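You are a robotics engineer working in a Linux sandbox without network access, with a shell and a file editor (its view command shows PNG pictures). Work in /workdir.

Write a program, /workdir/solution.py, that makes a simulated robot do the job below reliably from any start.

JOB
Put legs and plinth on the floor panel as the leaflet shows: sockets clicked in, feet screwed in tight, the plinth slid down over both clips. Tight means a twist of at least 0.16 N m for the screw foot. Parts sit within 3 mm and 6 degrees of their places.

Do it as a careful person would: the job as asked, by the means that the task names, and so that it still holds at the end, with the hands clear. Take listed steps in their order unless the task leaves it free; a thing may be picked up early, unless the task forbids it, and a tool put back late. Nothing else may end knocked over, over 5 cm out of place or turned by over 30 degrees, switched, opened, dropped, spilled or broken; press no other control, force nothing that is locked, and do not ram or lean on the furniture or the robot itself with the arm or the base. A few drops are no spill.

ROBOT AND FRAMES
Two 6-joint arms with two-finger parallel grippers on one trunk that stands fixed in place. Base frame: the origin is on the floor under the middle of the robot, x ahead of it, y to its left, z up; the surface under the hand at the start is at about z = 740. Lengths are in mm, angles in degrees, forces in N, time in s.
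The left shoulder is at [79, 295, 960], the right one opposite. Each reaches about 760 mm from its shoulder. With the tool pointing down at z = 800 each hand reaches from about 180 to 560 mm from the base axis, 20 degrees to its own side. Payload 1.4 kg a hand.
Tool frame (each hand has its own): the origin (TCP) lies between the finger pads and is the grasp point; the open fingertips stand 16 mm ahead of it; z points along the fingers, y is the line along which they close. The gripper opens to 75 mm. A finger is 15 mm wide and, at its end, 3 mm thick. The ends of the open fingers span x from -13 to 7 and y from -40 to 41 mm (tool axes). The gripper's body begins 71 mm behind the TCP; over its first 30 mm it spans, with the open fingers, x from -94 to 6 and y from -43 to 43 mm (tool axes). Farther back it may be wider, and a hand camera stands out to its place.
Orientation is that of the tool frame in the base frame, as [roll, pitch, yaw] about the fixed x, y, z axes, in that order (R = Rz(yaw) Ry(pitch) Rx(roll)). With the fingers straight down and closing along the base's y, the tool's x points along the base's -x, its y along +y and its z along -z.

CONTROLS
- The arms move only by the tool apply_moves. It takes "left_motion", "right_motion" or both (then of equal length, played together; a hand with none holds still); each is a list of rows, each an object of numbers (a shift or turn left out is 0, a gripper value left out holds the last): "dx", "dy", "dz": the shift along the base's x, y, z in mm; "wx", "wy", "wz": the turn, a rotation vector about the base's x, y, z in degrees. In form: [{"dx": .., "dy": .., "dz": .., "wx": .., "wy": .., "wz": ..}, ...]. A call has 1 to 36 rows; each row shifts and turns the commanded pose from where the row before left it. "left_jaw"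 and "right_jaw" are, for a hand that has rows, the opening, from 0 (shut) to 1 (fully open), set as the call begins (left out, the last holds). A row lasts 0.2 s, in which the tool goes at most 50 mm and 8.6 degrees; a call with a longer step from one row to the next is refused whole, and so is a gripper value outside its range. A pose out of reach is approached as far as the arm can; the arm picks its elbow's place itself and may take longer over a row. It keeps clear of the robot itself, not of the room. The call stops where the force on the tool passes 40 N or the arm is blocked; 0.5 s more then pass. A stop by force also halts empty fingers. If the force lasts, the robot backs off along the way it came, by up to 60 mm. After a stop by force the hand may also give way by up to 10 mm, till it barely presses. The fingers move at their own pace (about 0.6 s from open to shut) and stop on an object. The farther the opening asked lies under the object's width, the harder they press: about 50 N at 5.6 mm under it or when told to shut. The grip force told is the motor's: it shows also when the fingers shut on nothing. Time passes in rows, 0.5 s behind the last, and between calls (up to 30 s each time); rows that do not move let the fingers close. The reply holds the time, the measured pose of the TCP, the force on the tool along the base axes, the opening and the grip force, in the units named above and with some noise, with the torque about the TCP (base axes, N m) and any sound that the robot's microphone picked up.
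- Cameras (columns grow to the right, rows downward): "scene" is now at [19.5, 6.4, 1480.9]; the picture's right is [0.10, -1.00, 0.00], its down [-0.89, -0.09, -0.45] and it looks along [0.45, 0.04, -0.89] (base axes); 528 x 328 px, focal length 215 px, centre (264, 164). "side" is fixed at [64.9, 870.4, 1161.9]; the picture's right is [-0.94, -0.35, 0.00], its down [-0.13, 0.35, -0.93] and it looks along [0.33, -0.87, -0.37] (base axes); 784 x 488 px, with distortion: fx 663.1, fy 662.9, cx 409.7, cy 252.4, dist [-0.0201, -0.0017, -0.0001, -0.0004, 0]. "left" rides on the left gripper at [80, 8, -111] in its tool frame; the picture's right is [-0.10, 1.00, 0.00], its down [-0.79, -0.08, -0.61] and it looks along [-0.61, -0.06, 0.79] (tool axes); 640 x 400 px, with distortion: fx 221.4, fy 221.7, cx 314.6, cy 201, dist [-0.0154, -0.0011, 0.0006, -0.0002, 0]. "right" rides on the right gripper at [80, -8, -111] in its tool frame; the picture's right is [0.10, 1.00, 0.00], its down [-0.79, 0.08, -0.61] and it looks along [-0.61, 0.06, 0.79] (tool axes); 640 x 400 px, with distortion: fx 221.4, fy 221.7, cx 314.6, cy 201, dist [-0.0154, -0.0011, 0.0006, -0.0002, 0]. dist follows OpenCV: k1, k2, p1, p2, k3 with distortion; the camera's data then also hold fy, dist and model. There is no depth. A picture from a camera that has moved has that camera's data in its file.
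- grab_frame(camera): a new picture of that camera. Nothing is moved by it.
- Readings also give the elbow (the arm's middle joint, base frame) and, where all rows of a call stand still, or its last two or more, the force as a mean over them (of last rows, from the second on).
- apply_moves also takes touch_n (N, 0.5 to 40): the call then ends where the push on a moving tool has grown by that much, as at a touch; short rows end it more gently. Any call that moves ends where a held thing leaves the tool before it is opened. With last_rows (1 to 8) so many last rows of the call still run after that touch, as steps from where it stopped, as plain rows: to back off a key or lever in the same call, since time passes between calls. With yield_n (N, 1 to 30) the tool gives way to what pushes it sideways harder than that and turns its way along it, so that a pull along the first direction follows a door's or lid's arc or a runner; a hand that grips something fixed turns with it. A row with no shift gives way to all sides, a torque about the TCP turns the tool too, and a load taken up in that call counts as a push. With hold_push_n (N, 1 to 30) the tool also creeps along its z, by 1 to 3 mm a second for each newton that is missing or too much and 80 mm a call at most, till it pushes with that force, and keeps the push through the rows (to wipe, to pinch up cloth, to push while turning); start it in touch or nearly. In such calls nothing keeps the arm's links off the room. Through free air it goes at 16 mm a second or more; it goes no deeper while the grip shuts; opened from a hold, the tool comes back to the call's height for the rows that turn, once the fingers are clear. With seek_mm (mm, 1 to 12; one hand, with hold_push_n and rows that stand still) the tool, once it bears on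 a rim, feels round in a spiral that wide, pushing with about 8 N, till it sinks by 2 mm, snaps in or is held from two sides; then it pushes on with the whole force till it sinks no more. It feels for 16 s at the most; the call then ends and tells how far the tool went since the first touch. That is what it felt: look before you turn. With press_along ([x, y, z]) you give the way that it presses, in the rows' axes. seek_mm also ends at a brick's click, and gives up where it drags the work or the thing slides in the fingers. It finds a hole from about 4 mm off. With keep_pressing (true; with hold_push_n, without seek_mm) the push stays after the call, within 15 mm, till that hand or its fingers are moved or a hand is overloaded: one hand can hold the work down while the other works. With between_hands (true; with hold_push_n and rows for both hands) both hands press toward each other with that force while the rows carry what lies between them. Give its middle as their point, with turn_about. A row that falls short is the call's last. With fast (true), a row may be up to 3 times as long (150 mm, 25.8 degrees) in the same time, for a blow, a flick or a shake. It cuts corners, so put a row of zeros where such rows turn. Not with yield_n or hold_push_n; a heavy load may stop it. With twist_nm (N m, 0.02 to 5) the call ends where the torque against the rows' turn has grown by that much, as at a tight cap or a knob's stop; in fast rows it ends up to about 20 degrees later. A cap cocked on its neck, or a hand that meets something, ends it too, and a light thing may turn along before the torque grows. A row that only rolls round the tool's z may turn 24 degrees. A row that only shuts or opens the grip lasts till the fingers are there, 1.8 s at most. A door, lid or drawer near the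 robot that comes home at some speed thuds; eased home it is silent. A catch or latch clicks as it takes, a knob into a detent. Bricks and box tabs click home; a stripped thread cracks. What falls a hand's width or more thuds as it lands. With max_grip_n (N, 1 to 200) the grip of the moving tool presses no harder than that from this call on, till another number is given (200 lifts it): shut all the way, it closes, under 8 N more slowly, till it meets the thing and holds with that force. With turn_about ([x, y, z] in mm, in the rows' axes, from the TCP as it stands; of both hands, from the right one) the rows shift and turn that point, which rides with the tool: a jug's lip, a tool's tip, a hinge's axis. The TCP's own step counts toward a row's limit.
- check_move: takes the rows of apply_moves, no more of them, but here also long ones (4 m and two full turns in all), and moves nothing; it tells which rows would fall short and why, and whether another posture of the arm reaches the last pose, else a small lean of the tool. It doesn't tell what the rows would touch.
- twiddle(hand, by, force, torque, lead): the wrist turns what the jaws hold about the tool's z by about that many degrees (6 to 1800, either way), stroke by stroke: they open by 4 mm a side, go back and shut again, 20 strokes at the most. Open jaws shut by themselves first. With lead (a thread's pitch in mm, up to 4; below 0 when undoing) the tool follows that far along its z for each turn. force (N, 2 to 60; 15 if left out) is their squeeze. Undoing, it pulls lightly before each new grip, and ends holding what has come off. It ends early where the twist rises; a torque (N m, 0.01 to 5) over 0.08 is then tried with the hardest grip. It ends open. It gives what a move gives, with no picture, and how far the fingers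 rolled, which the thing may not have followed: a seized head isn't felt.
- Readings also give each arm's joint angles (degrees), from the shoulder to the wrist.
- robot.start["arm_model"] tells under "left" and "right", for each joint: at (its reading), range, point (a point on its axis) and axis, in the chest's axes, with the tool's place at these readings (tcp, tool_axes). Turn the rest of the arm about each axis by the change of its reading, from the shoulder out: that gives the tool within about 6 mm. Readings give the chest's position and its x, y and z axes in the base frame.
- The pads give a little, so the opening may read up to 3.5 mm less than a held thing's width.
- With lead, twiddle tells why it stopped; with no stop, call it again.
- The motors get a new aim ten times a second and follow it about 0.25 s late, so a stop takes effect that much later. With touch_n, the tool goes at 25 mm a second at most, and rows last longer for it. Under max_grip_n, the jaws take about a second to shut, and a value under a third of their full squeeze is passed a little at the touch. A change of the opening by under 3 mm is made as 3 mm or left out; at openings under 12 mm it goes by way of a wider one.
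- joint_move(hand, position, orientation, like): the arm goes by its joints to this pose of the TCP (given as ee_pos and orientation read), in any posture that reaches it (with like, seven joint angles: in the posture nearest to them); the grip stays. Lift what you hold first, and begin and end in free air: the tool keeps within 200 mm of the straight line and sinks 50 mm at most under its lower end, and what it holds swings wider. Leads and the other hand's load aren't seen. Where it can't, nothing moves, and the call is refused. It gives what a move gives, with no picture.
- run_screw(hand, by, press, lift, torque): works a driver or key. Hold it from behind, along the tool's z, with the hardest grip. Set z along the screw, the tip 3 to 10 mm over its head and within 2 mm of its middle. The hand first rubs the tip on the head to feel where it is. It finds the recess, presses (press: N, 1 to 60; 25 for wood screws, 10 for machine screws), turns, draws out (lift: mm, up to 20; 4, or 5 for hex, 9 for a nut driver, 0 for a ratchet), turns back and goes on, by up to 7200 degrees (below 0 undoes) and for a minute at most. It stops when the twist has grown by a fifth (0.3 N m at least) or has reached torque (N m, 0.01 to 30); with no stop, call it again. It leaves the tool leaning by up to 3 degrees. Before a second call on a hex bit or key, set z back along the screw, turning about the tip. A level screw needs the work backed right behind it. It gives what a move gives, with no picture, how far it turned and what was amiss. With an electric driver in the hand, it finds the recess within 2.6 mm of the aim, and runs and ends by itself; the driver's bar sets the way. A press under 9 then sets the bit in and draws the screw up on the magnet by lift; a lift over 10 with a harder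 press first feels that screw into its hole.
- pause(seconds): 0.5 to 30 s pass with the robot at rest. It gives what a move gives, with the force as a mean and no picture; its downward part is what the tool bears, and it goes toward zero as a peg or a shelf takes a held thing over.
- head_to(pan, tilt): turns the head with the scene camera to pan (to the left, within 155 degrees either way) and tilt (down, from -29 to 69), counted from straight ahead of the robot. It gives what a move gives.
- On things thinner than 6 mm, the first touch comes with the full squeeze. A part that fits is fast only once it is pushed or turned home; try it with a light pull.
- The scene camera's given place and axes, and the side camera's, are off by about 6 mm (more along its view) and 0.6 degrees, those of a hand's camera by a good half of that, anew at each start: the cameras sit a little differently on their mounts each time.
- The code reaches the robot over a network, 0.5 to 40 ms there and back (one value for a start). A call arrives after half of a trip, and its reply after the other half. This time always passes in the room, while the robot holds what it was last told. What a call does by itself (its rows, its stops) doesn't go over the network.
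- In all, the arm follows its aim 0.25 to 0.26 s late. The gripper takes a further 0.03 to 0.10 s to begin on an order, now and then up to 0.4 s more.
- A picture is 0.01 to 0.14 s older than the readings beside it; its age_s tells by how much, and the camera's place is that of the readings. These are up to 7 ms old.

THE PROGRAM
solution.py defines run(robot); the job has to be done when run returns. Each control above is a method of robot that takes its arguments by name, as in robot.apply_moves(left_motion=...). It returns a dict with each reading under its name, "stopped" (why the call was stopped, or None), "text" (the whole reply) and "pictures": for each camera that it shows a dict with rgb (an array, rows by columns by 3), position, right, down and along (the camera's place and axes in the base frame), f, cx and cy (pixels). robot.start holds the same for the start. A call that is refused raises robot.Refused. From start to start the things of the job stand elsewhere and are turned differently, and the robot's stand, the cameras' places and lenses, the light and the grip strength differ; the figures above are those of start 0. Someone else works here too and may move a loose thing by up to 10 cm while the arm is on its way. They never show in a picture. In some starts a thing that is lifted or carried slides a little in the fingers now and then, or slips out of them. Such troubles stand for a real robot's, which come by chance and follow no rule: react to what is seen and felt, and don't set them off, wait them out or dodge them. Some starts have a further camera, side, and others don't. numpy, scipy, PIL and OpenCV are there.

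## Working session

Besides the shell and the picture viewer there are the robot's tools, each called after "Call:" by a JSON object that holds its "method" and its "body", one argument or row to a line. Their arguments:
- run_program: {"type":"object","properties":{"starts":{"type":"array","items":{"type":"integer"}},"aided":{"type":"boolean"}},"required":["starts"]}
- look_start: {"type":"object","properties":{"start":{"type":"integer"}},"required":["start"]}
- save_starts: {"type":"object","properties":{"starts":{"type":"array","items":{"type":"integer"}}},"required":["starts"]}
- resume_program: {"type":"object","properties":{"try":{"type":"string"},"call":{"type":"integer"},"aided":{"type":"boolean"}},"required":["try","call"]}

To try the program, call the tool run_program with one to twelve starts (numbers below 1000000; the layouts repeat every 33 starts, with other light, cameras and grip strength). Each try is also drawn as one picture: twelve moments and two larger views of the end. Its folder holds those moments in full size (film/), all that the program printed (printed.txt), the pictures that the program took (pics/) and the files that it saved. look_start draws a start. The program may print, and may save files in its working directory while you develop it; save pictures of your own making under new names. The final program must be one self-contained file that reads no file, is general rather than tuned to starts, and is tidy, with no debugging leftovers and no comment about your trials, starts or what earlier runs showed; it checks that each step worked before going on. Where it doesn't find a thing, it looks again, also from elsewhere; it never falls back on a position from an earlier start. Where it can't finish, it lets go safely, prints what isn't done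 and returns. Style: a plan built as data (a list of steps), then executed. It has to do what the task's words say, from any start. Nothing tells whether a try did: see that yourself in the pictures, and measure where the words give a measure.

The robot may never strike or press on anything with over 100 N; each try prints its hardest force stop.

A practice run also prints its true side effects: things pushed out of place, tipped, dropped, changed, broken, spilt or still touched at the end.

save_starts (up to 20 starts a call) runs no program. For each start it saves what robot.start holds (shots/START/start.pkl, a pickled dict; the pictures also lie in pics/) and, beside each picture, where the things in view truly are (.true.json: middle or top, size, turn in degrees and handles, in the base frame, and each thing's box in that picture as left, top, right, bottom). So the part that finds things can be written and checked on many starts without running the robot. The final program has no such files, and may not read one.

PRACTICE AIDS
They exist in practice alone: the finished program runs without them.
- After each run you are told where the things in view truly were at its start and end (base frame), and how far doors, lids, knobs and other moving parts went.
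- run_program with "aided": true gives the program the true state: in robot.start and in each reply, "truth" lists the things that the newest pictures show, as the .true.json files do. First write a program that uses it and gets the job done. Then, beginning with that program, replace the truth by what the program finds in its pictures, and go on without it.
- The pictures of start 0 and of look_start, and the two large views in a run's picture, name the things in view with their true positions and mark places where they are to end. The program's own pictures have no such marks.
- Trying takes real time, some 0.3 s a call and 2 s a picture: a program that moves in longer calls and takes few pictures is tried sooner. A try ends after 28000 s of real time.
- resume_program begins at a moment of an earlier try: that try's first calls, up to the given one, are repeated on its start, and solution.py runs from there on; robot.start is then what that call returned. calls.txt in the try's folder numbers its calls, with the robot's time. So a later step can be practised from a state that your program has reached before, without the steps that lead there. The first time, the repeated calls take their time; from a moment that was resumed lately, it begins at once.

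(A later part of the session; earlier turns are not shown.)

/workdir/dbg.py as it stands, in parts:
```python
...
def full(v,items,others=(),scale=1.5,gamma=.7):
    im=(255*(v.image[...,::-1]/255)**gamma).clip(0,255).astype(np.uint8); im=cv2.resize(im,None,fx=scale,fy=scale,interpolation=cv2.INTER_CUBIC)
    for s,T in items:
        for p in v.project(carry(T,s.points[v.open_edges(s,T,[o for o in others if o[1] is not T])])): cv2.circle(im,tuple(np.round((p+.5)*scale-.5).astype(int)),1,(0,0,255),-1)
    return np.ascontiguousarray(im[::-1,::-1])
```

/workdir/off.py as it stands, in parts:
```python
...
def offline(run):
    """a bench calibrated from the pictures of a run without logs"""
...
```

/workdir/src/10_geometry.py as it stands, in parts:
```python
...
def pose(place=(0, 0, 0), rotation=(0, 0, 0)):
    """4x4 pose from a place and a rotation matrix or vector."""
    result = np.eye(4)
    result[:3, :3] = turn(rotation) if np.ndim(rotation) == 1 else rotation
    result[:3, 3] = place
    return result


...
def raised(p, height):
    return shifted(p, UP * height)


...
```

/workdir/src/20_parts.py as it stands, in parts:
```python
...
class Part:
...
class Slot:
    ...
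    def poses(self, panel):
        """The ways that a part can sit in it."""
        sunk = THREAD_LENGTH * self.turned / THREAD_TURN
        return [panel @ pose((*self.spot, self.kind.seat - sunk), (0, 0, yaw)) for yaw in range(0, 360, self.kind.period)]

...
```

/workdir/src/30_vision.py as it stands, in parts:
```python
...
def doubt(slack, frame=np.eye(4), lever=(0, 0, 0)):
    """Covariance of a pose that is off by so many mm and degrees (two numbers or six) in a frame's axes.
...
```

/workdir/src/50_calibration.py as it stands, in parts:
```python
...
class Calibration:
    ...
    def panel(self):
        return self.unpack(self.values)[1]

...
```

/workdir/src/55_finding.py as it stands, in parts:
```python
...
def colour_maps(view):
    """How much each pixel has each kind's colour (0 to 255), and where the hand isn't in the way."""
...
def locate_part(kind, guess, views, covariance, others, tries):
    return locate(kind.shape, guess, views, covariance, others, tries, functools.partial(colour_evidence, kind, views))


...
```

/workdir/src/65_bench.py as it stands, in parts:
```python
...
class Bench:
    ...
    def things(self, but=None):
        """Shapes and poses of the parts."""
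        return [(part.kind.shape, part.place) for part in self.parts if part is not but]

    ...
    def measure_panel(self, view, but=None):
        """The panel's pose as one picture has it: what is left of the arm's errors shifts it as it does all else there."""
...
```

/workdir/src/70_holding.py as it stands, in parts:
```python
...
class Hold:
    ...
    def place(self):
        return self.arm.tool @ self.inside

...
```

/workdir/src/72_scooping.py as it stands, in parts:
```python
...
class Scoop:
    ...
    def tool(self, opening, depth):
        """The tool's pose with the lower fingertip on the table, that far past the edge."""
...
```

```bash
cd /workdir; cat src/30_vision.py src/60_grasps.py; cat off.py z17.py z18.py z19.py
```

```text
# ---------------------------------------------------------------- vision

VIEW_SLACK = 1.0  # px by which pictures from different postures are likely to disagree
CHANCE_SUPPORT = 0.25


def sample(image, pixels):
    """Bilinear values of an image at an array of pixel places."""
    flat = pixels.reshape(-1, 2).astype(np.float32)
    count = len(flat)
    flat = np.resize(flat, (count // 1024 + 1, 1024, 2))
    values = cv2.remap(image, flat, None, cv2.INTER_LINEAR, borderMode=cv2.BORDER_REPLICATE)
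    return values.reshape(-1, *image.shape[2:])[:count].reshape(*pixels.shape[:-1], *image.shape[2:])


class View:
    """One picture with its camera, and the things that stand in the way of its view."""

    def __init__(self, picture):
        self.image = cv2.GaussianBlur(picture["rgb"].astype(np.float32), (0, 0), 0.6)
        self.focal = np.array([picture["f"], picture.get("fy", picture["f"])])
        self.centre = np.array([picture["cx"], picture["cy"]])
        self.radial = np.array(picture.get("dist", (0, 0)))[:2]
        self.skew = np.array(picture.get("dist", (0, 0, 0, 0)))[2:4]
        left, _, right = np.linalg.svd(np.array([picture[k] for k in ("right", "down", "along")]).T)
        self.stated = pose(picture["position"], left @ right)
        self.camera = self.stated
        self.covers = []

    def project(self, points):
        local = (points - self.camera[:3, 3]) @ self.camera[:3, :3]
        flat = np.clip(local[..., :2] / np.maximum(local[..., 2:], 1.0), -3, 3)
        square = (flat ** 2).sum(-1, keepdims=True)
        bent = flat * (1 + self.radial[0] * square + self.radial[1] * square ** 2)
        bent += 2 * flat * (flat @ self.skew[::-1])[..., None] + square * self.skew[::-1]
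        return bent * self.focal + self.centre

    def inside(self, pixels, border=3):
        size = np.array(self.image.shape[1::-1])
        return ((pixels > border) & (pixels < size - 1 - border)).all(-1)

    def hidden(self, points, others=()):
        hidden = np.zeros(len(points), bool)
        for shape, place in [*self.covers, *others]:
            back = inverse(place)
            hidden |= shape.hides(carry(back, points), carry(back, self.camera[:3, 3]), 1.0)
        return hidden

    def open_edges(self, shape, place, others=()):
        """Indices of the shape's edge points that this picture should show."""
        chosen = shape.edges_from(carry(inverse(place), self.camera[:3, 3]))
        points = carry(place, shape.points[chosen])
        shown = self.inside(self.project(points))
        return chosen[shown][~self.hidden(points[shown], others)]

    def match_edges(self, shape, place, chosen, reach, shift):
        """For edge points, drawn with a shift (px): the offset to the picture's nearest edge, its strength (0 to 1),
        how the offset changes with a step of the pose and with the shift, and the points' weights."""
        points = carry(place, shape.points[chosen])
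        pixels = self.project(points)
        along = self.project(points + shape.tangents[chosen] @ place[:3, :3].T) - pixels
        weights = np.minimum(1, np.linalg.norm(along, axis=1) * shape.lengths[chosen] / 3)
        along = unit(along)
        across = along[:, ::-1] * (1, -1)
        offsets = np.arange(-reach - 1, reach + 1.1, 0.5)
        grid = (pixels + shift)[:, None] + offsets[:, None] * across[:, None]
        profile = sum(sample(self.image, grid + s * along[:, None]) for s in (-1.5, 0, 1.5)) / 3
        slope = np.linalg.norm(profile[:, 2:] - profile[:, :-2], axis=2)
        level = np.minimum(profile[:, 2:-2].mean(2), 110)
        slope, left, right, offsets = slope[:, 1:-1], slope[:, :-2], slope[:, 2:], offsets[2:-2]
        strength = slope ** 2 / (slope ** 2 + (3 + 0.06 * level) ** 2)
        strength *= (slope >= left) & (slope > right)
        best = (np.arange(len(points)), (strength * np.exp(-0.7 * (offsets / reach) ** 2)).argmax(1))
        bend = np.maximum(2 * slope[best] - left[best] - right[best], 1e-3)
        found = offsets[best[1]] + np.clip(0.25 * (right[best] - left[best]) / bend, -0.25, 0.25)
        push = np.stack([((self.project(points + axis) - pixels) * across).sum(1) for axis in np.eye(3)], 1)
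        jacobian = np.c_[push, np.radians(np.cross(points - place[:3, 3], push))]
        return found, strength[best], jacobian, across, weights


@dataclass
class Fit:
    """support: the share of the edges in view that are matched; seen: how many these are."""

    place: np.ndarray
    support: float
    information: np.ndarray
    seen: float

    def evidence(self, usual):
        """The support, where edges that are hidden, of the usual amount, count as chance matches."""
        return CHANCE_SUPPORT + (self.support - CHANCE_SUPPORT) * min(self.seen / usual, 1.3)


def doubt(slack, frame=np.eye(4), lever=(0, 0, 0)):
    """Covariance of a pose that is off by so many mm and degrees (two numbers or six) in a frame's axes.

    lever: from the point that it turns about to its origin."""
    axes = np.kron(np.eye(2), frame[:3, :3])
    axes[:3, 3:] = np.radians(np.cross(frame[:3, :3].T, lever)).T
    return axes * np.repeat(slack, 6 // len(slack)) ** 2.0 @ axes.T


def fit_edges(shape, start, views, slack=(10, 10), reaches=(6, 5, 4, 3, 2, 2), others=(), anchor=None, edges=None):
    """Move a shape till its edges lie on those in the pictures.

    slack: how far it is likely to lie from anchor or start (see doubt), or a covariance."""
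    anchor = start if anchor is None else anchor
    prior = np.eye(6 + 2 * len(views)) / (VIEW_SLACK if len(views) > 1 else 0.01) ** 2
    prior[:6, :6] = np.linalg.inv(slack if np.ndim(slack) == 2 else doubt(slack))
    place, shifts = start, np.zeros((len(views), 2))
    for index, reach in enumerate(reaches):
        if index % 3 == 0:
            shown = edges or [view.open_edges(shape, place, others) for view in views]
        matches = [view.match_edges(shape, place, some, reach, shift)
                   for view, some, shift in zip(views, shown, shifts) if len(some)]
        if not matches:
            return Fit(start, 0.0, np.zeros((6, 6)), 0.0)
        found, strength, jacobian, across, weights = (np.concatenate(m) for m in zip(*matches))
        owners = np.repeat(np.eye(len(views)), [len(some) for some in shown], axis=0)
        jacobian = np.c_[jacobian, (owners[..., None] * across[:, None]).reshape(len(found), -1)]
        step, pull = np.zeros(len(prior)), prior @ np.r_[step_to(place, anchor), -shifts.ravel()]
        for scale in (0.5, 0.3, 0.2):
            miss = (found - jacobian @ step) / (scale * reach)
            trust = weights * strength / (1 + miss ** 2) ** 1.5
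            information = jacobian.T * trust @ jacobian
            step = np.linalg.solve(information + prior, jacobian.T @ (trust * found) + pull)
        place, shifts = nudged(place, step[:6]), shifts + step[6:].reshape(-1, 2)
    support = weights @ (strength * np.exp(-((found - jacobian @ step) / 0.8) ** 2)) / weights.sum()
    return Fit(place, support, information[:6, :6], weights.sum())


def locate(shape, guess, views, covariance, others=(), tries=30, liking=lambda place: 0):
    """The best of many fits that start from all about a guess. liking: what else speaks for a pose."""
    weight = np.linalg.inv(covariance)
    edges = [view.open_edges(shape, guess, others) for view in views]
    steps = np.random.default_rng(0).multivariate_normal(np.zeros(6), covariance, tries)
    fits = [fit_edges(shape, start, views, covariance, (5, 4, 3, 2), anchor=guess, edges=edges)
            for start in [guess, *nudged(guess, steps)]]
    usual = max(fits[0].seen, 30)

    def merit(fit):
        step = step_to(guess, fit.place)
        return fit.evidence(usual) - 0.004 * step @ weight @ step + liking(fit.place)

    fits = sorted(fits, key=merit)[-3:]
    return max((fit_edges(shape, f.place, views, covariance, (3, 2, 2, 2), others, guess) for f in fits), key=merit)


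def scatter_search(score, start, covariance, count=400, rounds=4, keep=5):
    """Poses about start that score best, by ever narrower random draws about the best so far."""
    random = np.random.default_rng(0)
    steps = np.zeros((1, 6))
    for level in range(rounds):
        draws = random.multivariate_normal(np.zeros(6), covariance * 0.25 ** level, count)
        steps = np.r_[steps, steps[np.arange(count) % len(steps)] + draws]
        steps = steps[np.argsort(-score(nudged(start, steps)))[:max(keep, count // 12 // 2 ** level)]]
    return nudged(start, steps[:keep])
# ---------------------------------------------------------------- choosing grasps

PICK_LIFT = 35
REGRASP_COST = 6.0


@dataclass(eq=False)
class Grasps:
    """Tool poses in a part's frame, the part's width between the fingers, and what speaks against each."""

    tools: np.ndarray
    widths: np.ndarray
    costs: np.ndarray


@dataclass
class Site:
    """A pose of a part, how far it has to be free to rise from there, and whether it is to be pressed there.

    aside: a further shift, from the risen pose, that has to be within reach."""

    place: np.ndarray
    lift: float = PICK_LIFT
    pressed: bool = False
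    aside: tuple = (0, 0, 0)


def opening_for(width):
    return min(FULL_OPENING, width + 20)


def grasps_at(point, width, ahead, yaws, pitches, cost=0.0, corner=0):
    """Grasps that have a point that far ahead of the TCP; leaning, they rise by the fingertip's corner."""
    return [(pose(point + UP * corner * abs(math.sin(math.radians(pitch)))) @ pointing(yaw, pitch) @ pose((0, 0, -ahead)),
             width, cost + min(abs(pitch - 5), 75) / 30) for yaw in yaws for pitch in pitches]


def tab_cost(tool):
    """What speaks against a grasp on a clip's ring: a finger that would brush the tab, or a tab out of sight."""
    tips = np.concatenate([hand_points(opening)[0] for opening in (42, 52, 62)])
    if CLIP_TAB.distance(carry(tool, tips)).min() < 4:
        return np.inf
    hidden = hand_shape(42).hides(carry(inverse(tool), CLIP_TAB.corners), CAMERA, 1)
    hidden |= TUBE.hides(CLIP_TAB.corners + UP * 20, carry(tool, CAMERA) + UP * 20, 1)
    return 2.5 * hidden.mean()


@functools.cache
def grasps_on(kind):
    leans, all_round = range(-30, 71, 5), range(0, 360, 15)
    if kind is SOCKETS:
        entries = grasps_at(UP * (PLATE + 3), 38, 16, range(30, 360, 60), leans, corner=6)
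        entries += grasps_at(UP * 18, 38, 10, range(30, 360, 60), range(-90, 121, 10), cost=3)
    elif kind is TUBES:
        entries = grasps_at(UP * 66, 33, 6, all_round, range(-170, 181, 10))
        entries += grasps_at(UP * 36, 33, 6, all_round, range(-165, 181, 15), cost=1)
        entries += grasps_at(UP * 82, 33, 11, all_round, range(40, 71, 5), cost=3)
        entries += grasps_at(UP * 26, 33, 11, all_round, range(110, 141, 5), cost=3)
    elif kind is CLIPS:
        leans = [*range(-30, 40, 5), *range(40, 53, 2), 55, 60, 65]
        entries = [(tool, width, cost + tab_cost(tool))
                   for tool, width, cost in grasps_at(UP * 3, 42, 16, range(0, 360, 10), leans, corner=5)]
        entries += grasps_at(np.array([0, 8, 3]), 58, 16, (0, 180), leans, cost=3, corner=5)
    elif kind is FEET:
        entries = grasps_at(UP * (FOOT_HEIGHT - DISC), 54, 16, all_round, leans, corner=5)
        entries += grasps_at(UP * (FOOT_HEIGHT - DISC / 2), 54, 8, all_round, range(-165, 181, 15), cost=3)
        entries += grasps_at(UP * 12, 23, 10, all_round, range(120, 241, 5), cost=3)
    else:
        entries = [entry for x in range(-60, 61, 20) for entry in
                   grasps_at(np.array([x, BOARD / 2, 80]), BOARD, 0, (0, 180), range(-40, 61, 5), cost=abs(x) / 12)]
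        entries += [entry for x in (-105, 105) for yaw, sign in ((90, 1), (270, -1)) for entry in
                    grasps_at(np.array([x, -4.5, 36]), 29, 16, (yaw,), sign * np.arange(40, 91, 5), cost=4)]
    tools, widths, costs = map(np.array, zip(*entries))
    free = np.isfinite(costs)
    for width in np.unique(widths):
        for opening in (width + 7, opening_for(width)):
            tips, rest = (gaps(carry(tools, points), [(kind.shape, pose())]) for points in hand_points(round(opening)))
            free &= (widths != width) | ((tips > 0) & (rest > 2))
    return Grasps(tools[free], widths[free], costs[free])


def hover_of(tools, lift):
    return raised(tools, lift) @ pose((0, 0, -30))


def approach_joints(arm, tools, lift):
    return [arm.build.joints(t) for t in (tools, raised(tools, lift), hover_of(tools, lift))]


def lag_under(arm, joints, point, force):
    """How far the tool trails its aim as it presses down on a point."""
    aim = joints + arm.build.strain(joints, point, -UP * force)
    refused = 4 * max(0, -joint_room(aim))
    refused += 3 * max(0, 10 - BASE_PLATE.distance(carry(read_pose(arm.side, aim), CAMERA_STALK)).min())
    return np.linalg.norm(arm.build.tool(aim)[:3, 3] - arm.build.tool(joints)[:3, 3]) + refused


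def reach_costs(arm, tools, site):
    """How awkward it is for the arm to come down to each of these tool poses (inf: it can't)."""
    costs = np.full(len(tools), np.inf)
    distance = np.hypot(tools[:, 0, 3] - 60, tools[:, 1, 3] - 300 * arm.side)
    some = (tools[:, 2, 2] < 0.1) & (np.abs(tools[:, 2, 1]) < 0.88) & (distance < 780)
    stages = approach_joints(arm, tools[some], site.lift)
    if np.any(site.aside):
        stages.append(arm.build.joints(shifted(tools[some], UP * site.lift + site.aside)))
    joints, room = stages[0], np.min([joint_room(joints) for joints in stages], axis=0)
    awkward = ((joints[:, 4] - 90) / 60) ** 2 + (joints[:, 5] / 110) ** 2 + 12 / np.maximum(room, 1)
    awkward += np.maximum(50 - joints[:, 2], 0) / 15 + np.maximum(distance[some] - 430, 0) / 60
    awkward += np.maximum(45 - ROBOT_BODY.distance(carry(read_pose(arm.side, joints), [CAMERA])[:, 0]), 0) / 2
    for k in np.flatnonzero((room > 4) & site.pressed):
        awkward[k] += (lag_under(arm, joints[k], site.place[:3, 3], 30) / 95) ** 4
    costs[some] = np.where(room > 4, awkward, np.inf)
    return costs


def crowding(arm, tools, widths, lift, obstacles):
    """What the nearness of other things adds to the cost of each tool pose (inf: the hand would touch)."""
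    costs = np.zeros(len(tools))
    for width in np.unique(widths):
        some = widths == width
        stages = approach_joints(arm, tools[some], lift)
        tips, rest = np.min([clearance(arm, stages[0], width, obstacles),
                             *(clearance(arm, joints, opening_for(width), obstacles) for joints in stages)], axis=0)
        costs[some] = np.where((tips > 0.5) & (rest > 1), 6 / np.maximum(tips + 2, 1) + 25 / np.maximum(rest, 1), np.inf)
    return costs


@dataclass
class Move:
    """The first hop of a part's way: who takes it how, and where to. last: that is where it is to end."""

    cost: float
    arm: Arm
    grasp: np.ndarray
    width: float
    goal: np.ndarray
    last: bool
    scoop: "Scoop" = None


def cheapest_chain(costs, own, ends):
    """Hops (site, grasp, site) from site 0 to one of the sites 1 to ends, by a table of site and grasp costs."""
    reached, chains = np.r_[0, np.full(len(costs) - 1, np.inf)], [[]] * len(costs)
    best = np.inf, []
    for hop in range(3):
        leaving = reached[:, None] + costs
        origins = leaving.argmin(0)
        arriving = leaving.min(0) + own + REGRASP_COST * (hop > 0) + costs
        chains = [chains[origins[grasp]] + [(origins[grasp], grasp, site)] for site, grasp in enumerate(arriving.argmin(1))]
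        reached = arriving.min(1)
        end = 1 + reached[1:ends + 1].argmin()
        if reached[end] < best[0]:
            best = reached[end], chains[end]
        reached[:ends + 1] = np.inf
    return best


def best_move(arms, grasps, sites, ends, obstacles, holder=None):
    """The sites are: where the part is, then so many ends, then where it may be set down between.

    holder: the arm that has the part in the last of the grasps already."""
    size, hope = len(grasps.costs), 1.5  # hope: the crowding that is assumed till it has been worked out
    own = np.tile(grasps.costs, 2)
    costs = hope + np.array([np.concatenate([reach_costs(arm, site.place @ grasps.tools, site) for arm in arms])
                             for site in sites], np.float32)
    known = ~np.isfinite(costs)
    if holder:
        costs[0], known[0] = np.inf, True
        costs[0, (arms.index(holder) + 1) * size - 1] = 0
    for _ in range(400):
        total, chain = cheapest_chain(costs, own, ends)
        if not chain:
            return None
        if all(known[a, grasp] and known[b, grasp] for a, grasp, b in chain):
            _, grasp, site = chain[0]
            return Move(total, arms[grasp // size], grasps.tools[grasp % size], grasps.widths[grasp % size],
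                        sites[site].place, site <= ends)
        for a, grasp, b in chain:
            first = grasp // size * size
            for site in (a, b):
                ranks = np.where(known[site], np.inf, costs[a] + costs[b] + own)[first:first + size]
                some = np.argsort(ranks)[:min(np.isfinite(ranks).sum(), 150 if site == 0 else 30)]
                costs[site, first + some] += crowding(arms[grasp // size], sites[site].place @ grasps.tools[some],
                                                      grasps.widths[some], sites[site].lift, obstacles) - hope
                known[site, first + some] = True
    return None
from dbg import *
def offline(run):
    """a bench calibrated from the pictures of a run without logs"""
    b=bench_at('058_start127',0); st=pickle.load(open('runs/058_start127/views.pkl','rb'))
    for a,m in zip(b.arms,st['mounts']): a.build=S.Build(a.side,m)
    L=[(n,c) for n,c in piclist(run) if n>0]
    def view(n,opening=75):
        c=dict(L)[n]; a=b.arms[c=='right']; v=View(picture(run,n,c)); v.joints=S.read_joints(a.side,v.stated@S.inverse(a.build.stated_mount)); v.arm,v.opening=a,opening; return a.place_camera(v)
    sv=View(picture(run,L[0][0],'scene')); P=S.find_panel(sv); b.leaflet=S.find_leaflet(sv,P); cal=S.Calibration(b.arms,P); vs=[]
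    H=[n for n,c in L if c!='scene']
    for n in H[:8]+H[14:22]: v=view(n); cal.add(v); vs.append(v)
    b.panel=cal.panel
    for v in vs: v.arm.place_camera(v)
    for a in b.arms: a.white=S.panel_white([v for v in vs if v.arm is a],b.panel)
    b.calibrated=True
    return b,view,H
from off import *
import copy
b,view,H=offline('059_start207')
P=S.pose((399.8,43.3,758),(0,0,-90.8)); b.panel=P
for s in b.slots[:6]: s.part=S.Part(s.kind,s.poses(P)[0]); s.fast=s.kind is S.SOCKETS
V=[view(n) for n in (449,451,453,457,459,461)]
pickle.dump((b.arms[0].build,b.arms[1].build),open('/tmp/x.pkl','wb')) if 0 else 0
for name,sh,oth in (('bare',S.PANEL,b.things()),('with',S.panel_with(tuple(b.slots[:6])),[])):
  for sp,tr in ((1,12),(3,40)):
    t=time.time(); f=S.locate(sh,P,V,S.doubt((3*sp,3*sp,2,.4,.4,sp)),oth,tr); print(name,sp,f.place[:3,3],round(S.heading(f.place[:,0]),1),round(f.support,2),round(f.seen),round(time.time()-t,1))
t=time.time(); R=S.seek_panel(tuple(b.slots[:6]),P,V); print(R[:3,3],S.heading(R[:,0]),time.time()-t)
for sh,oth in ((S.PANEL,[(k,R@S.inverse(P)@p) for k,p in b.things()]),(S.panel_with(tuple(b.slots[:6])),[])): print(S.fit_edges(sh,R,V,(2,1),(2,2),oth).support)
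from dbg import *
b=bench_at('057_start39',825)
part=[p for p in b.loose if p.kind is S.PLINTHS][0]; slot=b.plinth_slot
def lying(rails,yaw,y):
    R=S.turn((0,0,yaw))@S.turn((90 if rails=='down' else -90,0,0)); P=S.pose((0,y,0),R)@S.pose((0,0,-50)); P=b.panel@P
    return S.raised(P,758-S.lowest(S.PLINTHS,P)+(0 if rails=='down' else 2))
if __name__=='__main__':
  for px,py,pyaw in ((413,-6,-93),(360,50,-90),(424,51,-6)):
    b.move_panel(S.pose((px,py,758),(0,0,pyaw)))
    ends=[S.Site(p,47,False,S.carry(b.panel,(0,22,10))-b.panel[:3,3]) for p in slot.poses(b.panel)]
    for rails in ('down','up'):
      for yaw in (0,180):
        out=[]
        for y in (-27,-10,7):
            part.place=lying(rails,yaw,y); t=time.time()
            m=S.plan_scoop(b,part,part.place) if rails=='down' else S.plan_way(b,part,ends); out.append('none' if m is None else f'{m.cost:.0f}{m.arm.name[0]}')
        print(px,pyaw,rails,'top toward',part.place[:2,2].round(),out,flush=True)
from off import *
b,view,H=offline('059_start213'); b.panel=S.pose((413,-6,758),(0,0,-93)); 
for s in b.slots[:10]: s.part=S.Part(s.kind,s.poses(b.panel)[0])
v=view(537,36); b.measure_panel(v); print(b.panel[:3,3])
for yaw in (0,180):
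  P=b.panel@S.pose((0,-10,0),(0,0,yaw))@S.pose((0,-3.5,0)); f=S.locate_part(S.PLINTHS,P,[v],S.doubt((8,8,2,1,1,3)),b.things(),60); print(yaw,f.support,f.seen,S.step_to(P,f.place), (S.inverse(f.place)@v.tool)[:3,3], S.turn_of(S.inverse(f.place)@v.tool@S.DOWN))
  w=view(546,16); print('tool moved',S.step_to(v.tool,w.tool))
  for up in (0,10,20,30,40):
    g=S.locate_part(S.PLINTHS,S.raised(f.place,up),[w],S.doubt((3,3,3,1,2,1),w.tool,f.place[:3,3]-w.tool[:3,3]),b.things(),35); print('  ',up,round(g.support,2),round(g.seen),S.step_to(f.place,g.place).round(1),(S.inverse(g.place)@w.tool)[:3,3],S.colour_evidence(S.PLINTHS,[w],g.place).round(2))
P=b.panel@S.pose((0,-10,0))@S.pose((0,-3.5,0)); f=S.locate_part(S.PLINTHS,P,[v],S.doubt((8,8,2,1,1,3)),b.things(),60)
ims=[full(v,[(S.PLINTH,f.place)],b.things(),scale=1.3)]
for up in (0,10,40):
    g=S.locate_part(S.PLINTHS,S.raised(f.place,up),[w],S.doubt((3,3,3,1,2,1),w.tool,f.place[:3,3]-w.tool[:3,3]),b.things(),35); ims.append(full(w,[(S.PLINTH,g.place)],b.things(),scale=1.3))
cv2.imwrite('/tmp/a.png',np.concatenate([np.concatenate([i[130:] for i in ims[k:k+2]],1) for k in (0,2)]))
```

```bash
cd /workdir; cat dbg.py; cat harness.py ov.py; cat z10.py; ls runs | tail -30; ls runs/058_start127
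```

```text
import sys,os,glob,pickle,json
sys.path.insert(0,'/workdir')
import dev
from dev import *
import types
sys.modules.setdefault('solution',S)
class U(pickle.Unpickler):
    def persistent_load(s,n): return None if n=='robot' else getattr(S,n)
    def find_class(s,m,n): return getattr(S,n) if hasattr(S,n) and not m.startswith('numpy') else super().find_class(m,n)
def rundir(start,run='*'): return sorted(glob.glob(f'/workdir/runs/{run}_start{start}'))[-1].split('/')[-1]
def bench_at(run,n):
    cps=sorted(int(f.split('cp')[-1][:-4]) for f in glob.glob(f'/workdir/runs/{run}/cp*.pkl'))
    c=[k for k in cps if k<=n][-1]; return U(open(f'/workdir/runs/{run}/cp{c}.pkl','rb')).load()
def views(run,bench,lo=0,hi=10**9):
    st=pickle.load(open(f'/workdir/runs/{run}/views.pkl','rb')); N=[n for n,c in piclist(run) if c in('left','right')]
    N=N[len(N)-len(st['views']):]; V={}
    for (h,n,q,o),k in zip(st['views'],N):
        if lo<=n<=hi:
            v=View(picture(run,k,h)); v.joints,v.opening,v.arm,v.n,v.k=q,o,bench.arms[h=='right'],n,k; V[n]=v.arm.place_camera(v)
    return V
def full(v,items,others=(),scale=1.5,gamma=.7):
    im=(255*(v.image[...,::-1]/255)**gamma).clip(0,255).astype(np.uint8); im=cv2.resize(im,None,fx=scale,fy=scale,interpolation=cv2.INTER_CUBIC)
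    for s,T in items:
        for p in v.project(carry(T,s.points[v.open_edges(s,T,[o for o in others if o[1] is not T])])): cv2.circle(im,tuple(np.round((p+.5)*scale-.5).astype(int)),1,(0,0,255),-1)
    return np.ascontiguousarray(im[::-1,::-1])
import os, pickle, threading, time, traceback, sys, io
np.set_printoptions(precision=1, suppress=True, linewidth=200)
def watchdog(sec):
    t = threading.Timer(sec, lambda: os._exit(3)); t.daemon = True; t.start()
LOGF = []
def log(*a):
    if not LOGF: LOGF.append(open('log.txt', 'w'))
    print(*a, file=LOGF[0], flush=True)
class Spy:
    """counts calls; keeps truth"""
    def __init__(s, r): s.r = r; s.start = r.start; s.Refused = r.Refused; s.n = 0; s.pic = 0; s.t = 0; s.truth = list(r.start.get('truth') or []); s.calls = open('trace.txt', 'w')
    def __getattr__(s, k):
        f = getattr(s.r, k)
        def g(**a):
            try: d = f(**a)
            except s.Refused as e: s.n += 1; log('REFUSED', k, e); raise
            s.n += 1; s.t = d.get('time', s.t)
            if d.get('truth'): s.truth = d['truth']
            h = 'left' if 'left_motion' in a else 'right'
            if k == 'apply_moves':
                print(s.n, s.t, h[0], len(a[h + '_motion']), {x: round(y, 2) for x, y in a.items() if 'motion' not in x} or '', d[h + '_ee_pos'], 'F', d[h + '_force'], 'T', d[h + '_torque'], 'o', d[h + '_opening'], d.get('heard') or '', d['stopped'] or '', file=s.calls, flush=True)
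            if d.get('stopped') or d.get('heard'): log(f'   !! #{s.n}', d.get('stopped'), d.get('heard'))
            if 'out of reach' in d.get('text', ''): log(f'   !! #{s.n}', [l for l in d['text'].split('\n') if 'reach' in l][0][:300])
            return d
        return g
G = globals(); SPY = []; DEPTH = [0]; VIEWS = []
NAMED = ['SOCKETS', 'TUBES', 'CLIPS', 'FEET', 'PLINTHS', 'BUMP']
CLASSES = ['Bench', 'Arm', 'Build', 'Part', 'Slot', 'Hold']
class P(pickle.Pickler):
    def persistent_id(s, o):
        if isinstance(o, Spy): return 'robot'
        if isinstance(o, (Kind, Shape)): return [n for n in NAMED if G[n] is o][0]
        if isinstance(o, type) and o.__name__ in CLASSES: return o.__name__
class U(pickle.Unpickler):
    def persistent_load(s, n): return SPY[0] if n == 'robot' else G[n]
def checkpoint(bench):
    for a in bench.arms: a.reply = {k: v for k, v in a.reply.items() if k != 'pictures'}
    P(open(f'cp{SPY[0].n}.pkl', 'wb')).dump(bench)
def brief(x):
    if isinstance(x, np.ndarray) and x.shape == (4, 4): return f'<{x[:3, 3].round(1)} y{heading(x[:, 0]):.0f} t{tilt_of(x):.0f}>'
    if isinstance(x, Part): return f'{x.kind.name}{brief(x.place)}'
    if isinstance(x, (Slot, Arm)): return x.name
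    if isinstance(x, Move):
        if x.scoop: return f'Scoop({x.cost:.1f} {x.arm.name} swing {x.scoop.swing} edge {x.scoop.edge.round()} {turn_of(x.scoop.grasp @ DOWN).round()})'
        return f'Move({x.cost:.1f} {x.arm.name} w{x.width:.0f} at goal {turn_of(x.goal @ x.grasp @ DOWN).round()} {brief(x.goal)} {"last" if x.last else "rest"})'
    if isinstance(x, Fit): return f'Fit({x.support:.2f} n{x.seen:.0f})'
    if isinstance(x, Stroke): return f'Stroke({x.arm.name} {x.pitch} {x.first} {x.last})'
    if isinstance(x, (tuple, list)): return ' '.join(map(brief, x[:3])) if len(x) < 4 else ''
    if isinstance(x, (bool, np.bool_)) or x is None: return str(x)
    if isinstance(x, (float, int)): return f'{x:.1f}'
    return ''
def truth_near(kind, place):
    c = [t for t in SPY[0].truth if t['name'].endswith(kind.name)]
    if not c: return ''
    m = carry(place, kind.middle); t = min(c, key=lambda t: np.linalg.norm(np.array(t['centre']) - m))
    return f'TRUE d{(m - t["centre"]).round()} y{t["yaw"]:.0f} t{t["tilt"]}'
def trace(owner, name, post=None, pre=False):
    f = owner[name] if isinstance(owner, dict) else getattr(owner, name)
    def g(*a, **k):
        ind = ' ' * DEPTH[0]; t = time.time()
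        if pre: log(f'{ind}{name}(', *filter(None, map(brief, a)), f') #{SPY[0].n}'); DEPTH[0] += 1
        try: r = f(*a, **k)
        finally: DEPTH[0] -= pre
        if post: log(f'{ind}{name} #{SPY[0].n}', post(r, *a), *([f'({time.time() - t:.0f}s)'] if time.time() - t > 6 else []))
        return r
    if isinstance(owner, dict): owner[name] = g
    else: setattr(owner, name, g)
FITS = []
_locate = locate
def locate(shape, guess, *a, **k):
    f = _locate(shape, guess, *a, **k); FITS.append((shape, f, step_to(guess, f.place))); return f
def fits():
    s = ' '.join(f'{"" if sh in [k.shape for k in KINDS] else "P"}{f.support:.2f}/{f.seen:.0f}{d.round().astype(int)}'.replace('  ', ' ').replace('[ ', '[') for sh, f, d in FITS[-4:]); FITS.clear(); return s
_look = Arm.look
def look(arm):
    v = _look(arm); VIEWS.append((arm.name, SPY[0].n, v.joints, v.opening)); return v
Arm.look = look
def state(h, seat): return f'e{step_to(seat, h.place).round(1)} F{h.arm.force}'
for n in ('put_in', 'hang_plinth', 'tighten', 'draw_panel_near', 'put_aside', 'free_hands', 'set_down', 'scoop_up', 'shove'): trace(G, n, pre=True)
trace(G, 'choose_part', lambda r, *a: brief(r[:2]))
trace(G, 'choose_stroke', lambda r, *a: brief(r))
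trace(G, 'take', lambda h, b, p, m: f'o{h.arm.opening} e{step_to(p.place @ m.grasp, h.arm.tool).round(1)} tool {turn_of(h.arm.tool @ DOWN).round()}')
trace(G, 'plan_scoop', lambda r, *a: brief(r))
trace(G, 'lift_off', lambda r, h, *a: fits() + ' ' + truth_near(h.part.kind, h.place))
trace(G, 'work_down', lambda r, h, seat, *a: f'{r} ' + state(h, seat))
trace(G, 'click_in', lambda r, h, slot, seat: f'{r}')
trace(Hold, 'stir', lambda r, h, place, f, sw: f'{np.linalg.norm(sw[0]):.0f} ' + state(h, place))
trace(Hold, 'sight', lambda seat, h, *a: fits() + ' ' + state(h, seat))
trace(Stroke, 'spin', lambda r, s, foot, sink: f'o{s.arm.opening} F{s.arm.force} T{s.arm.torque[2]:.2f}')
trace(Stroke, 'pull', lambda r, s, foot: f'{r} yaw {s.yaw:.0f} F{s.arm.force} T{s.arm.torque[2]:.2f}')
trace(Bench, 'confirm', lambda r, b, p, *a: f'{r} {brief(p)} {fits()} ' + truth_near(p.kind, p.place))
trace(Bench, 'sits', lambda r, b, s, v, panel, l: f'{r} {s.name} {fits()} ' + truth_near(s.kind, s.nearest(panel, s.part.place)))
trace(Bench, 'plan_move', lambda r, b, p, *a: brief(r))
trace(Bench, 'calibrate', lambda r, b: brief(b.panel))
trace(Bench, 'survey', lambda r, b: f'panel {brief(b.panel)} missing {[(k.name, n) for k, n in b.missing().items()]}' + ''.join('\n      ' + brief(p) for p in b.loose))
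_Step = Step
def Step(name, done, do):
    def do2():
        log(f'== {name} #{SPY[0].n} t={SPY[0].t} real={time.time() - T0:.0f}'); checkpoint(BENCH[0])
        if any(name.startswith(s) for s in STOP_AT) or time.time() - T0 > LIMIT or BENCH[0].setbacks >= MAXSET: raise KeyboardInterrupt
        try: do()
        except Setback as e: log('SETBACK', e); raise
        except Exception: log('CRASH', traceback.format_exc()); raise
    return _Step(name, done, do2)
_Bench = Bench; BENCH = []; T0 = time.time(); RESUME = None; STOP_AT = (); LIMIT = 4200; MAXSET = 8
_run = run
def run(robot):
    watchdog(9000); SPY.append(Spy(robot)); spy = SPY[0]
    def make(_):
        if RESUME:
            G['Bench'] = _Bench; BENCH.append(U(open(f'/workdir/runs/{RESUME[0]}/cp{RESUME[1]}.pkl', 'rb')).load()); spy.n = RESUME[1]
        else: G['Bench'] = _Bench; BENCH.append(_Bench(spy))
        return BENCH[0]
    G['Bench'] = make
    try: _run(spy)
    except KeyboardInterrupt: pass
    except Exception: log(traceback.format_exc()); print('CRASH', traceback.format_exc()[-300:])
    log(f'END #{spy.n} t={spy.t} real={time.time() - T0:.0f}')
    pickle.dump(dict(views=VIEWS, errors=[a.build.errors for a in BENCH[0].arms], mounts=[a.build.stated_mount for a in BENCH[0].arms], white=[a.white for a in BENCH[0].arms]), open('views.pkl', 'wb'))
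MAXSET = 16; LIMIT = 5400
from dbg import *
run='054_start28'
b=bench_at(run,454); V=views(run,b,495,640)
part=[p for p in b.loose if p.kind is S.PLINTHS][0]; oth=b.things(part)
class A: pass
for k,e in ((496,[20.4,-0.2,49.4,0.3,1,0.3]),(503,[15.1,0.6,27.3,-0.1,-0.4,0.2]),(520,[14,0.6,27.2,0.1,-0.4,0]),(622,[13.2,5.2,40.8,2.3,.7,.7]),(626,[12.6,-1,25.7,-0.2,0.1,-0.5])):
    v=V[k]; seat=b.plinth_slot.poses(b.measure_panel(v,part))[0]; T=S.nudged(seat,np.array(e))
    h=S.Hold.__new__(S.Hold); h.bench,h.part,h.width=b,part,16; h.arm=A(); g=S.pose((0,8,80))@S.pointing(0,30)
    h.arm.tool=T@g; h.arm.aim=0; h.inside=S.inverse(g); h.play=lambda *a:None; w=A(); w.look=lambda:v
    for sp in (1,1,0.5):
        t=time.time(); h.look(sp,w); print(k,S.step_to(seat,h.place).round(1),round(S.end_evidence(h.place,[v]),2),round(time.time()-t,1))
v=V[503]; seat=b.plinth_slot.poses(b.measure_panel(v,part))[0]; T=S.nudged(seat,np.array([12.4,5.6,28.4,-0.2,-4.6,-0.2]))
marks = S.carry(T, S.box((-152, -146, 146, 152), (0, S.BOARD), range(10, 91, 10))).reshape(4, 2, -1, 3)
bl,fr=S.colour_at(v,'blue',marks); print(bl.round(1).reshape(8,-1)); print(fr.min())
v=V[496]; seat=b.plinth_slot.poses(b.measure_panel(v,part))[0]
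for e in ([19.2,0.4,49.8,0.2,2.6,0.2],[17.4,5.6,50.4,0.3,-3.6,-0.2]):
    T=S.nudged(seat,np.array(e)); f=S.locate_part(S.PLINTHS,T,[v],S.doubt((2,2,2,1,1,1),T),oth,8); print(S.step_to(seat,f.place).round(1),f.support,f.seen,S.end_evidence(f.place,[v]),S.contour_score(S.PLINTHS,f.place[None],[v],2.5),S.rail_evidence(f.place,[v],oth))
m=S.colour_maps(v)['blue']; cv2.imwrite('/tmp/a.png',np.concatenate([cv2.resize(m[::-1,::-1],None,fx=2,fy=2)[330:720,:,None].repeat(3,2),full(v,[(S.PLINTH,f.place)],oth,scale=2)[330:720]]))
053_start22
053_start25
053_start26
053_start27
053_start28
053_start29
054_start28
055_start22
056_start29
057_start39
057_start42
057_start54
057_start64
057_start65
057_start76
057_start77
058_start102
058_start105
058_start110
058_start112
058_start115
058_start119
058_start127
059_start202
059_start207
059_start208
059_start213
059_start220
059_start221
059_start227
calls.txt
cp0.pkl
cp120.pkl
cp150.pkl
cp201.pkl
cp230.pkl
cp256.pkl
cp283.pkl
cp308.pkl
cp337.pkl
cp369.pkl
cp425.pkl
cp447.pkl
cp490.pkl
cp515.pkl
cp564.pkl
cp586.pkl
cp61.pkl
cp626.pkl
cp648.pkl
cp686.pkl
cp93.pkl
film
film.png
log.txt
pics
printed.txt
solution.py
trace.txt
views.pkl
```

```bash
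cd /workdir; time python3 z19.py; time python3 z17.py
```

```text
[413.83  -5.98 758.  ]
0 0.7877598433192607 126.17710932324542 [ 2.28  1.43 -0.75  0.05 -0.14 -0.41] [ 45.36  14.39 138.55] [ 69.38   1.42 165.79]
tool moved [ -2.94  25.14 -21.91  -0.08  -0.63   0.09]
   0 0.61 111 [-9.5  1.1 -3.1  0.3  4.1 -0.4] [ 20.69  11.03 120.86] 0.17
   10 0.56 95 [ 0.9 -0.5  2.6 -0.2  0.1 -0.3] [ 20.35   8.8  114.02] 0.08
   20 0.47 105 [-7.6  2.1 16.   0.8  2.3 -0.4] [ 20.85  13.54 101.53] 0.14
   30 0.51 91 [-6.2  2.4 29.7  1.   2.1 -0.4] [21.04 12.91 87.83] 0.1
   40 0.68 66 [-5.   2.2 41.8 -0.3  1.3 -0.3] [22.82 13.37 74.96] 0.11
180 0.6581863628060306 150.44678892643395 [11.5   4.72 -0.82 -0.04 -0.16 -0.39] [-49.47   1.58 138.59] [  0.94 -45.5   -0.31]
tool moved [ -2.94  25.14 -21.91  -0.08  -0.63   0.09]
   0 0.53 128 [-9.5  1.8 -3.9  0.5  4.1 -0.5] [-25.16   5.08 120.69] 0.15
   10 0.5 71 [ 2.8 -3.6  5.5 -1.6  0.   0.6] [-24.11   9.24 110.57] 0.11
   20 0.36 115 [-7.2  0.7 19.2  0.3  2.6 -0.3] [-24.55   3.29  97.47] 0.07
   30 0.44 109 [-6.3  5.5 25.1  0.9  2.4 -0.3] [-28.39   3.34  91.93] 0.08
   40 0.37 77 [-5.1  1.9 37.9 -0.1  1.7 -0.1] [-26.43   3.24  78.62] 0.09
bare 1 [401.67  44.94 758.27] -90.2 0.17 1144 0.6
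bare 3 [403.72  39.41 757.18] -85.4 0.49 1131 1.4
with 1 [395.36  47.03 758.91] -89.8 0.21 4470 2.1
with 3 [403.68  38.66 757.1 ] -85.4 0.3 4443 5.0
[402.43  55.99 757.43] -85.4408515474605 3.583998441696167
0.7261483916946131
0.5822331012356768
real	0m20.725s
user	0m28.848s
sys	0m0.594s

real	0m29.092s
user	0m46.227s
sys	0m0.452s
```

```bash
cd /workdir; cat > z20.py <<'E'
from off import *
b,view,H=offline('059_start213'); b.panel=S.pose((413,-6,758),(0,0,-93)); 
for s in b.slots[:10]: s.part=S.Part(s.kind,s.poses(b.panel)[0])
v=view(537,36); b.measure_panel(v)
P=b.panel@S.pose((0,-10,0))@S.pose((0,-3.5,0)); f=S.locate_part(S.PLINTHS,P,[v],S.doubt((8,8,2,1,1,3)),b.things(),60)
w=view(546,16)
g=S.locate_part(S.PLINTHS,S.raised(f.place,40),[w],S.doubt((3,3,3,1,2,1),w.tool,f.place[:3,3]-w.tool[:3,3]),b.things(),35)
a=full(w,[(S.PLINTH,g.place)],b.things(),scale=1.5); m=cv2.resize(S.colour_maps(w)['blue'][::-1,::-1],None,fx=1.5,fy=1.5)[...,None].repeat(3,2)
cv2.imwrite('/tmp/a.png',np.concatenate([a,m]))
pickle.dump(dict(image=w.image),open('/tmp/w.pkl','wb'))
E
python3 z20.py; grep -h -B3 -A1 "lift_off" runs/05[3-8]*/log.txt | grep -A3 "take.*o1[4-7]\|scoop" | head -80
```

```text
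 take #135 o15.8 e[-0.   0.5 -0.9 -0.  -0.   0. ] tool [ 8. -8. 90.]
 lift_off #137 0.67/43[0 0 -2 0 0 0] TRUE d[-2. -3. -0.] y90 t1
 plan_move #137 Move(1.2 right w16 at goal [ -1. -10. -15.] <[ 376.1 -473.1  740. ] y165 t0> last)
--
--
 take #489 o15.8 e[-0.8  0.1 -1.1 -0.3  0.3 -0.2] tool [ -3. -20. -15.]
 lift_off #491 0.82/50[-1 1 2 0 1 0] TRUE d[-0. -5.  1.] y-16 t1
 plan_move #491 Move(3.4 right w16 at goal [ 16. -16.  89.] <[450.3  40.3 758. ] y-90 t0> last)
--
--
 take #558 o15.8 e[-0.  -0.3 -0.8 -0.1 -0.1 -0.1] tool [-24. -24. -88.] (6s)
 lift_off #560 0.78/54[2 1 -3 1 0 0] TRUE d[-2. -2.  0.] y90 t0 (6s)
 plan_move #560 Move(2.9 left w16 at goal [-24. -24. -88.] <[448.8  41.9 758. ] y-90 t0> last)
--
--
 take #585 o15.7 e[-0.4  0.  -0.4  0.   0.3  0.3] tool [  1. -25.  -1.]
 lift_off #587 0.69/75[1 0 0 -1 -1 0] TRUE d[ 1. -4.  0.] y0 t1
 plan_move #587 Move(14.2 right w16 at goal [  0. -24.  -1.] <[375.5 -17.9 758. ] y179 t0> rest)
--
--
 take #607 o15.7 e[ 0.8 -0.9  1.3 -0.4 -0.  -0.2] tool [  0. -30.  -1.] (6s)
 lift_off #609 0.69/77[-2 0 0 0 1 0] TRUE d[ 7. -3.  2.] y0 t1
 plan_move #609 Move(4.3 right w16 at goal [ 24. -25.  86.] <[503.9 -24.3 758. ] y-91 t0> last)
--
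--
 take #505 o15.8 e[ 0.6 -0.9 -1.  -0.2 -0.  -0. ] tool [ -0. -31.   1.]
 lift_off #507 0.74/80[0 1 1 0 0 0] TRUE d[ 0.  3. -0.] y1 t1
 plan_move #507 Move(3.8 right w16 at goal [ 24. -24.  88.] <[476.8  51.3 758. ] y-90 t0> last)
--
--
 take #570 o15.8 e[-0.3  0.6 -1.7  0.2  0.1  0.1] tool [-20. -19. -89.] (7s)
 lift_off #572 0.74/124[-1 -1 1 0 0 0] TRUE d[-4.  1.  1.] y90 t1
 plan_move #572 Move(3.1 left w16 at goal [-19. -19. -88.] <[477.   52.3 758. ] y-90 t0> last)
--
--
 take #384 o15.8 e[ 0.1  0.1 -0.4  0.1  0.1  0.1] tool [  0. -35.  -0.]
 lift_off #386 0.82/45[0 0 2 0 0 0] TRUE d[-3.  4. -0.] y0 t0
 plan_move #386 Move(4.4 right w16 at goal [ 27. -28.  85.] <[498.   85.5 758. ] y-93 t0> last)
--
--
 take #574 o15.8 e[ 1.9 -0.6  1.6 -0.1 -0.1 -0.1] tool [-20. -19. -91.] (6s)
 lift_off #576 0.86/84[-3 1 -3 0 2 0] TRUE d[-3.  5. -1.] y88 t1
 plan_move #576 Move(3.1 left w16 at goal [-19. -22. -91.] <[493.4  87.  758. ] y-92 t0> last)
--
--
 take #525 o15.9 e[-0.2 -1.8 -0.7 -0.3 -0.   0. ] tool [  2. -35.  -1.]
 lift_off #527 0.77/80[0 0 2 -1 0 0] TRUE d[ 0. -3.  2.] y0 t3
 plan_move #527 Move(4.2 right w16 at goal [ 27. -28.  84.] <[543.  -69.5 758. ] y-93 t0> last)
--
--
 take #385 o15.7 e[ 1.3 -0.3 -0.5  0.1  0.2  0.2] tool [ -3. -25. -15.] (6s)
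 lift_off #387 0.72/94[1 4 -1 2 0 0] TRUE d[ 7.  6. -1.] y165 t0
 plan_move #387 Move(17.0 right w16 at goal [ -2. -25.   0.] <[404.    0.5 758. ] y-0 t0> rest)
--
--
 scoop_up( plinth<[395.9  23.4 767.3] y-0 t90> Scoop(21.3 right swing 30 edge [  0  -9 100] [  0. -12.   0.]) ) #457
 lift_off #473 0.10/44[1 -1 -1 0 0 0] 0.16/35[0 -1 -1 0 0 0] 0.54/27[0 0 0 0 0 0] 0.31/27[0 2 4 1 0 0] TRUE d[7. 6. 2.] y180 t63 (7s)
 plan_move #473 Move(17.6 right w16 at goal [ -1. -11.   0.] <[401.7   1.3 758. ] y0 t0> rest)
--
--
 take #497 o15.7 e[-0.1 -1.3 -2.1 -0.1  0.1  0. ] tool [ -0. -45.   0.] (7s)
 lift_off #499 0.70/49[0 0 0 0 0 0] TRUE d[ 4. 13.  0.] y-180 t1
 plan_move #499 Move(5.0 right w16 at goal [ 35. -35.  85.] <[530.2   5.  758. ] y-90 t0> last)
--
--
 take #470 o15.8 e[ 0.4 -0.3  0.5 -0.1 -0.2  0.1] tool [ -0. -36.  -1.]
 lift_off #472 0.83/82[0 1 2 0 0 0] TRUE d[-4. -2.  1.] y0 t1
 plan_move #472 Move(4.2 right w16 at goal [ 26. -29.  83.] <[514.7  33.9 758. ] y-94 t0> last)
--
--
 scoop_up( plinth<[397.4  23.8 767.2] y0 t90> Scoop(21.3 right swing 30 edge [  0  -9 100] [  0. -12.   0.]) ) #457
 lift_off #472 0.10/48[2 -1 0 0 -1 -1] 0.18/42[0 0 0 0 0 0] 0.32/20[0 0 0 0 0 0] 0.40/36[0 2 4 1 0 0] TRUE d[8. 1. 2.] y-180 t63 (6s)
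 plan_move #472 Move(17.2 right w16 at goal [  0. -13.  -0.] <[401.7   1.3 758. ] y0 t0> rest)
--
--
 take #491 o15.7 e[-0.9  2.6 -1.2  0.7  0.1  0.3] tool [ -4. -35.   2.] (6s)
 lift_off #493 0.87/85[0 -3 -1 -2 0 0] TRUE d[5. 2. 0.] y-180 t4 (7s)
 plan_move #493 Move(4.1 left w16 at goal [-25. -30. -88.] <[530.2   5.  758. ] y-90 t0> last)
--
--
```

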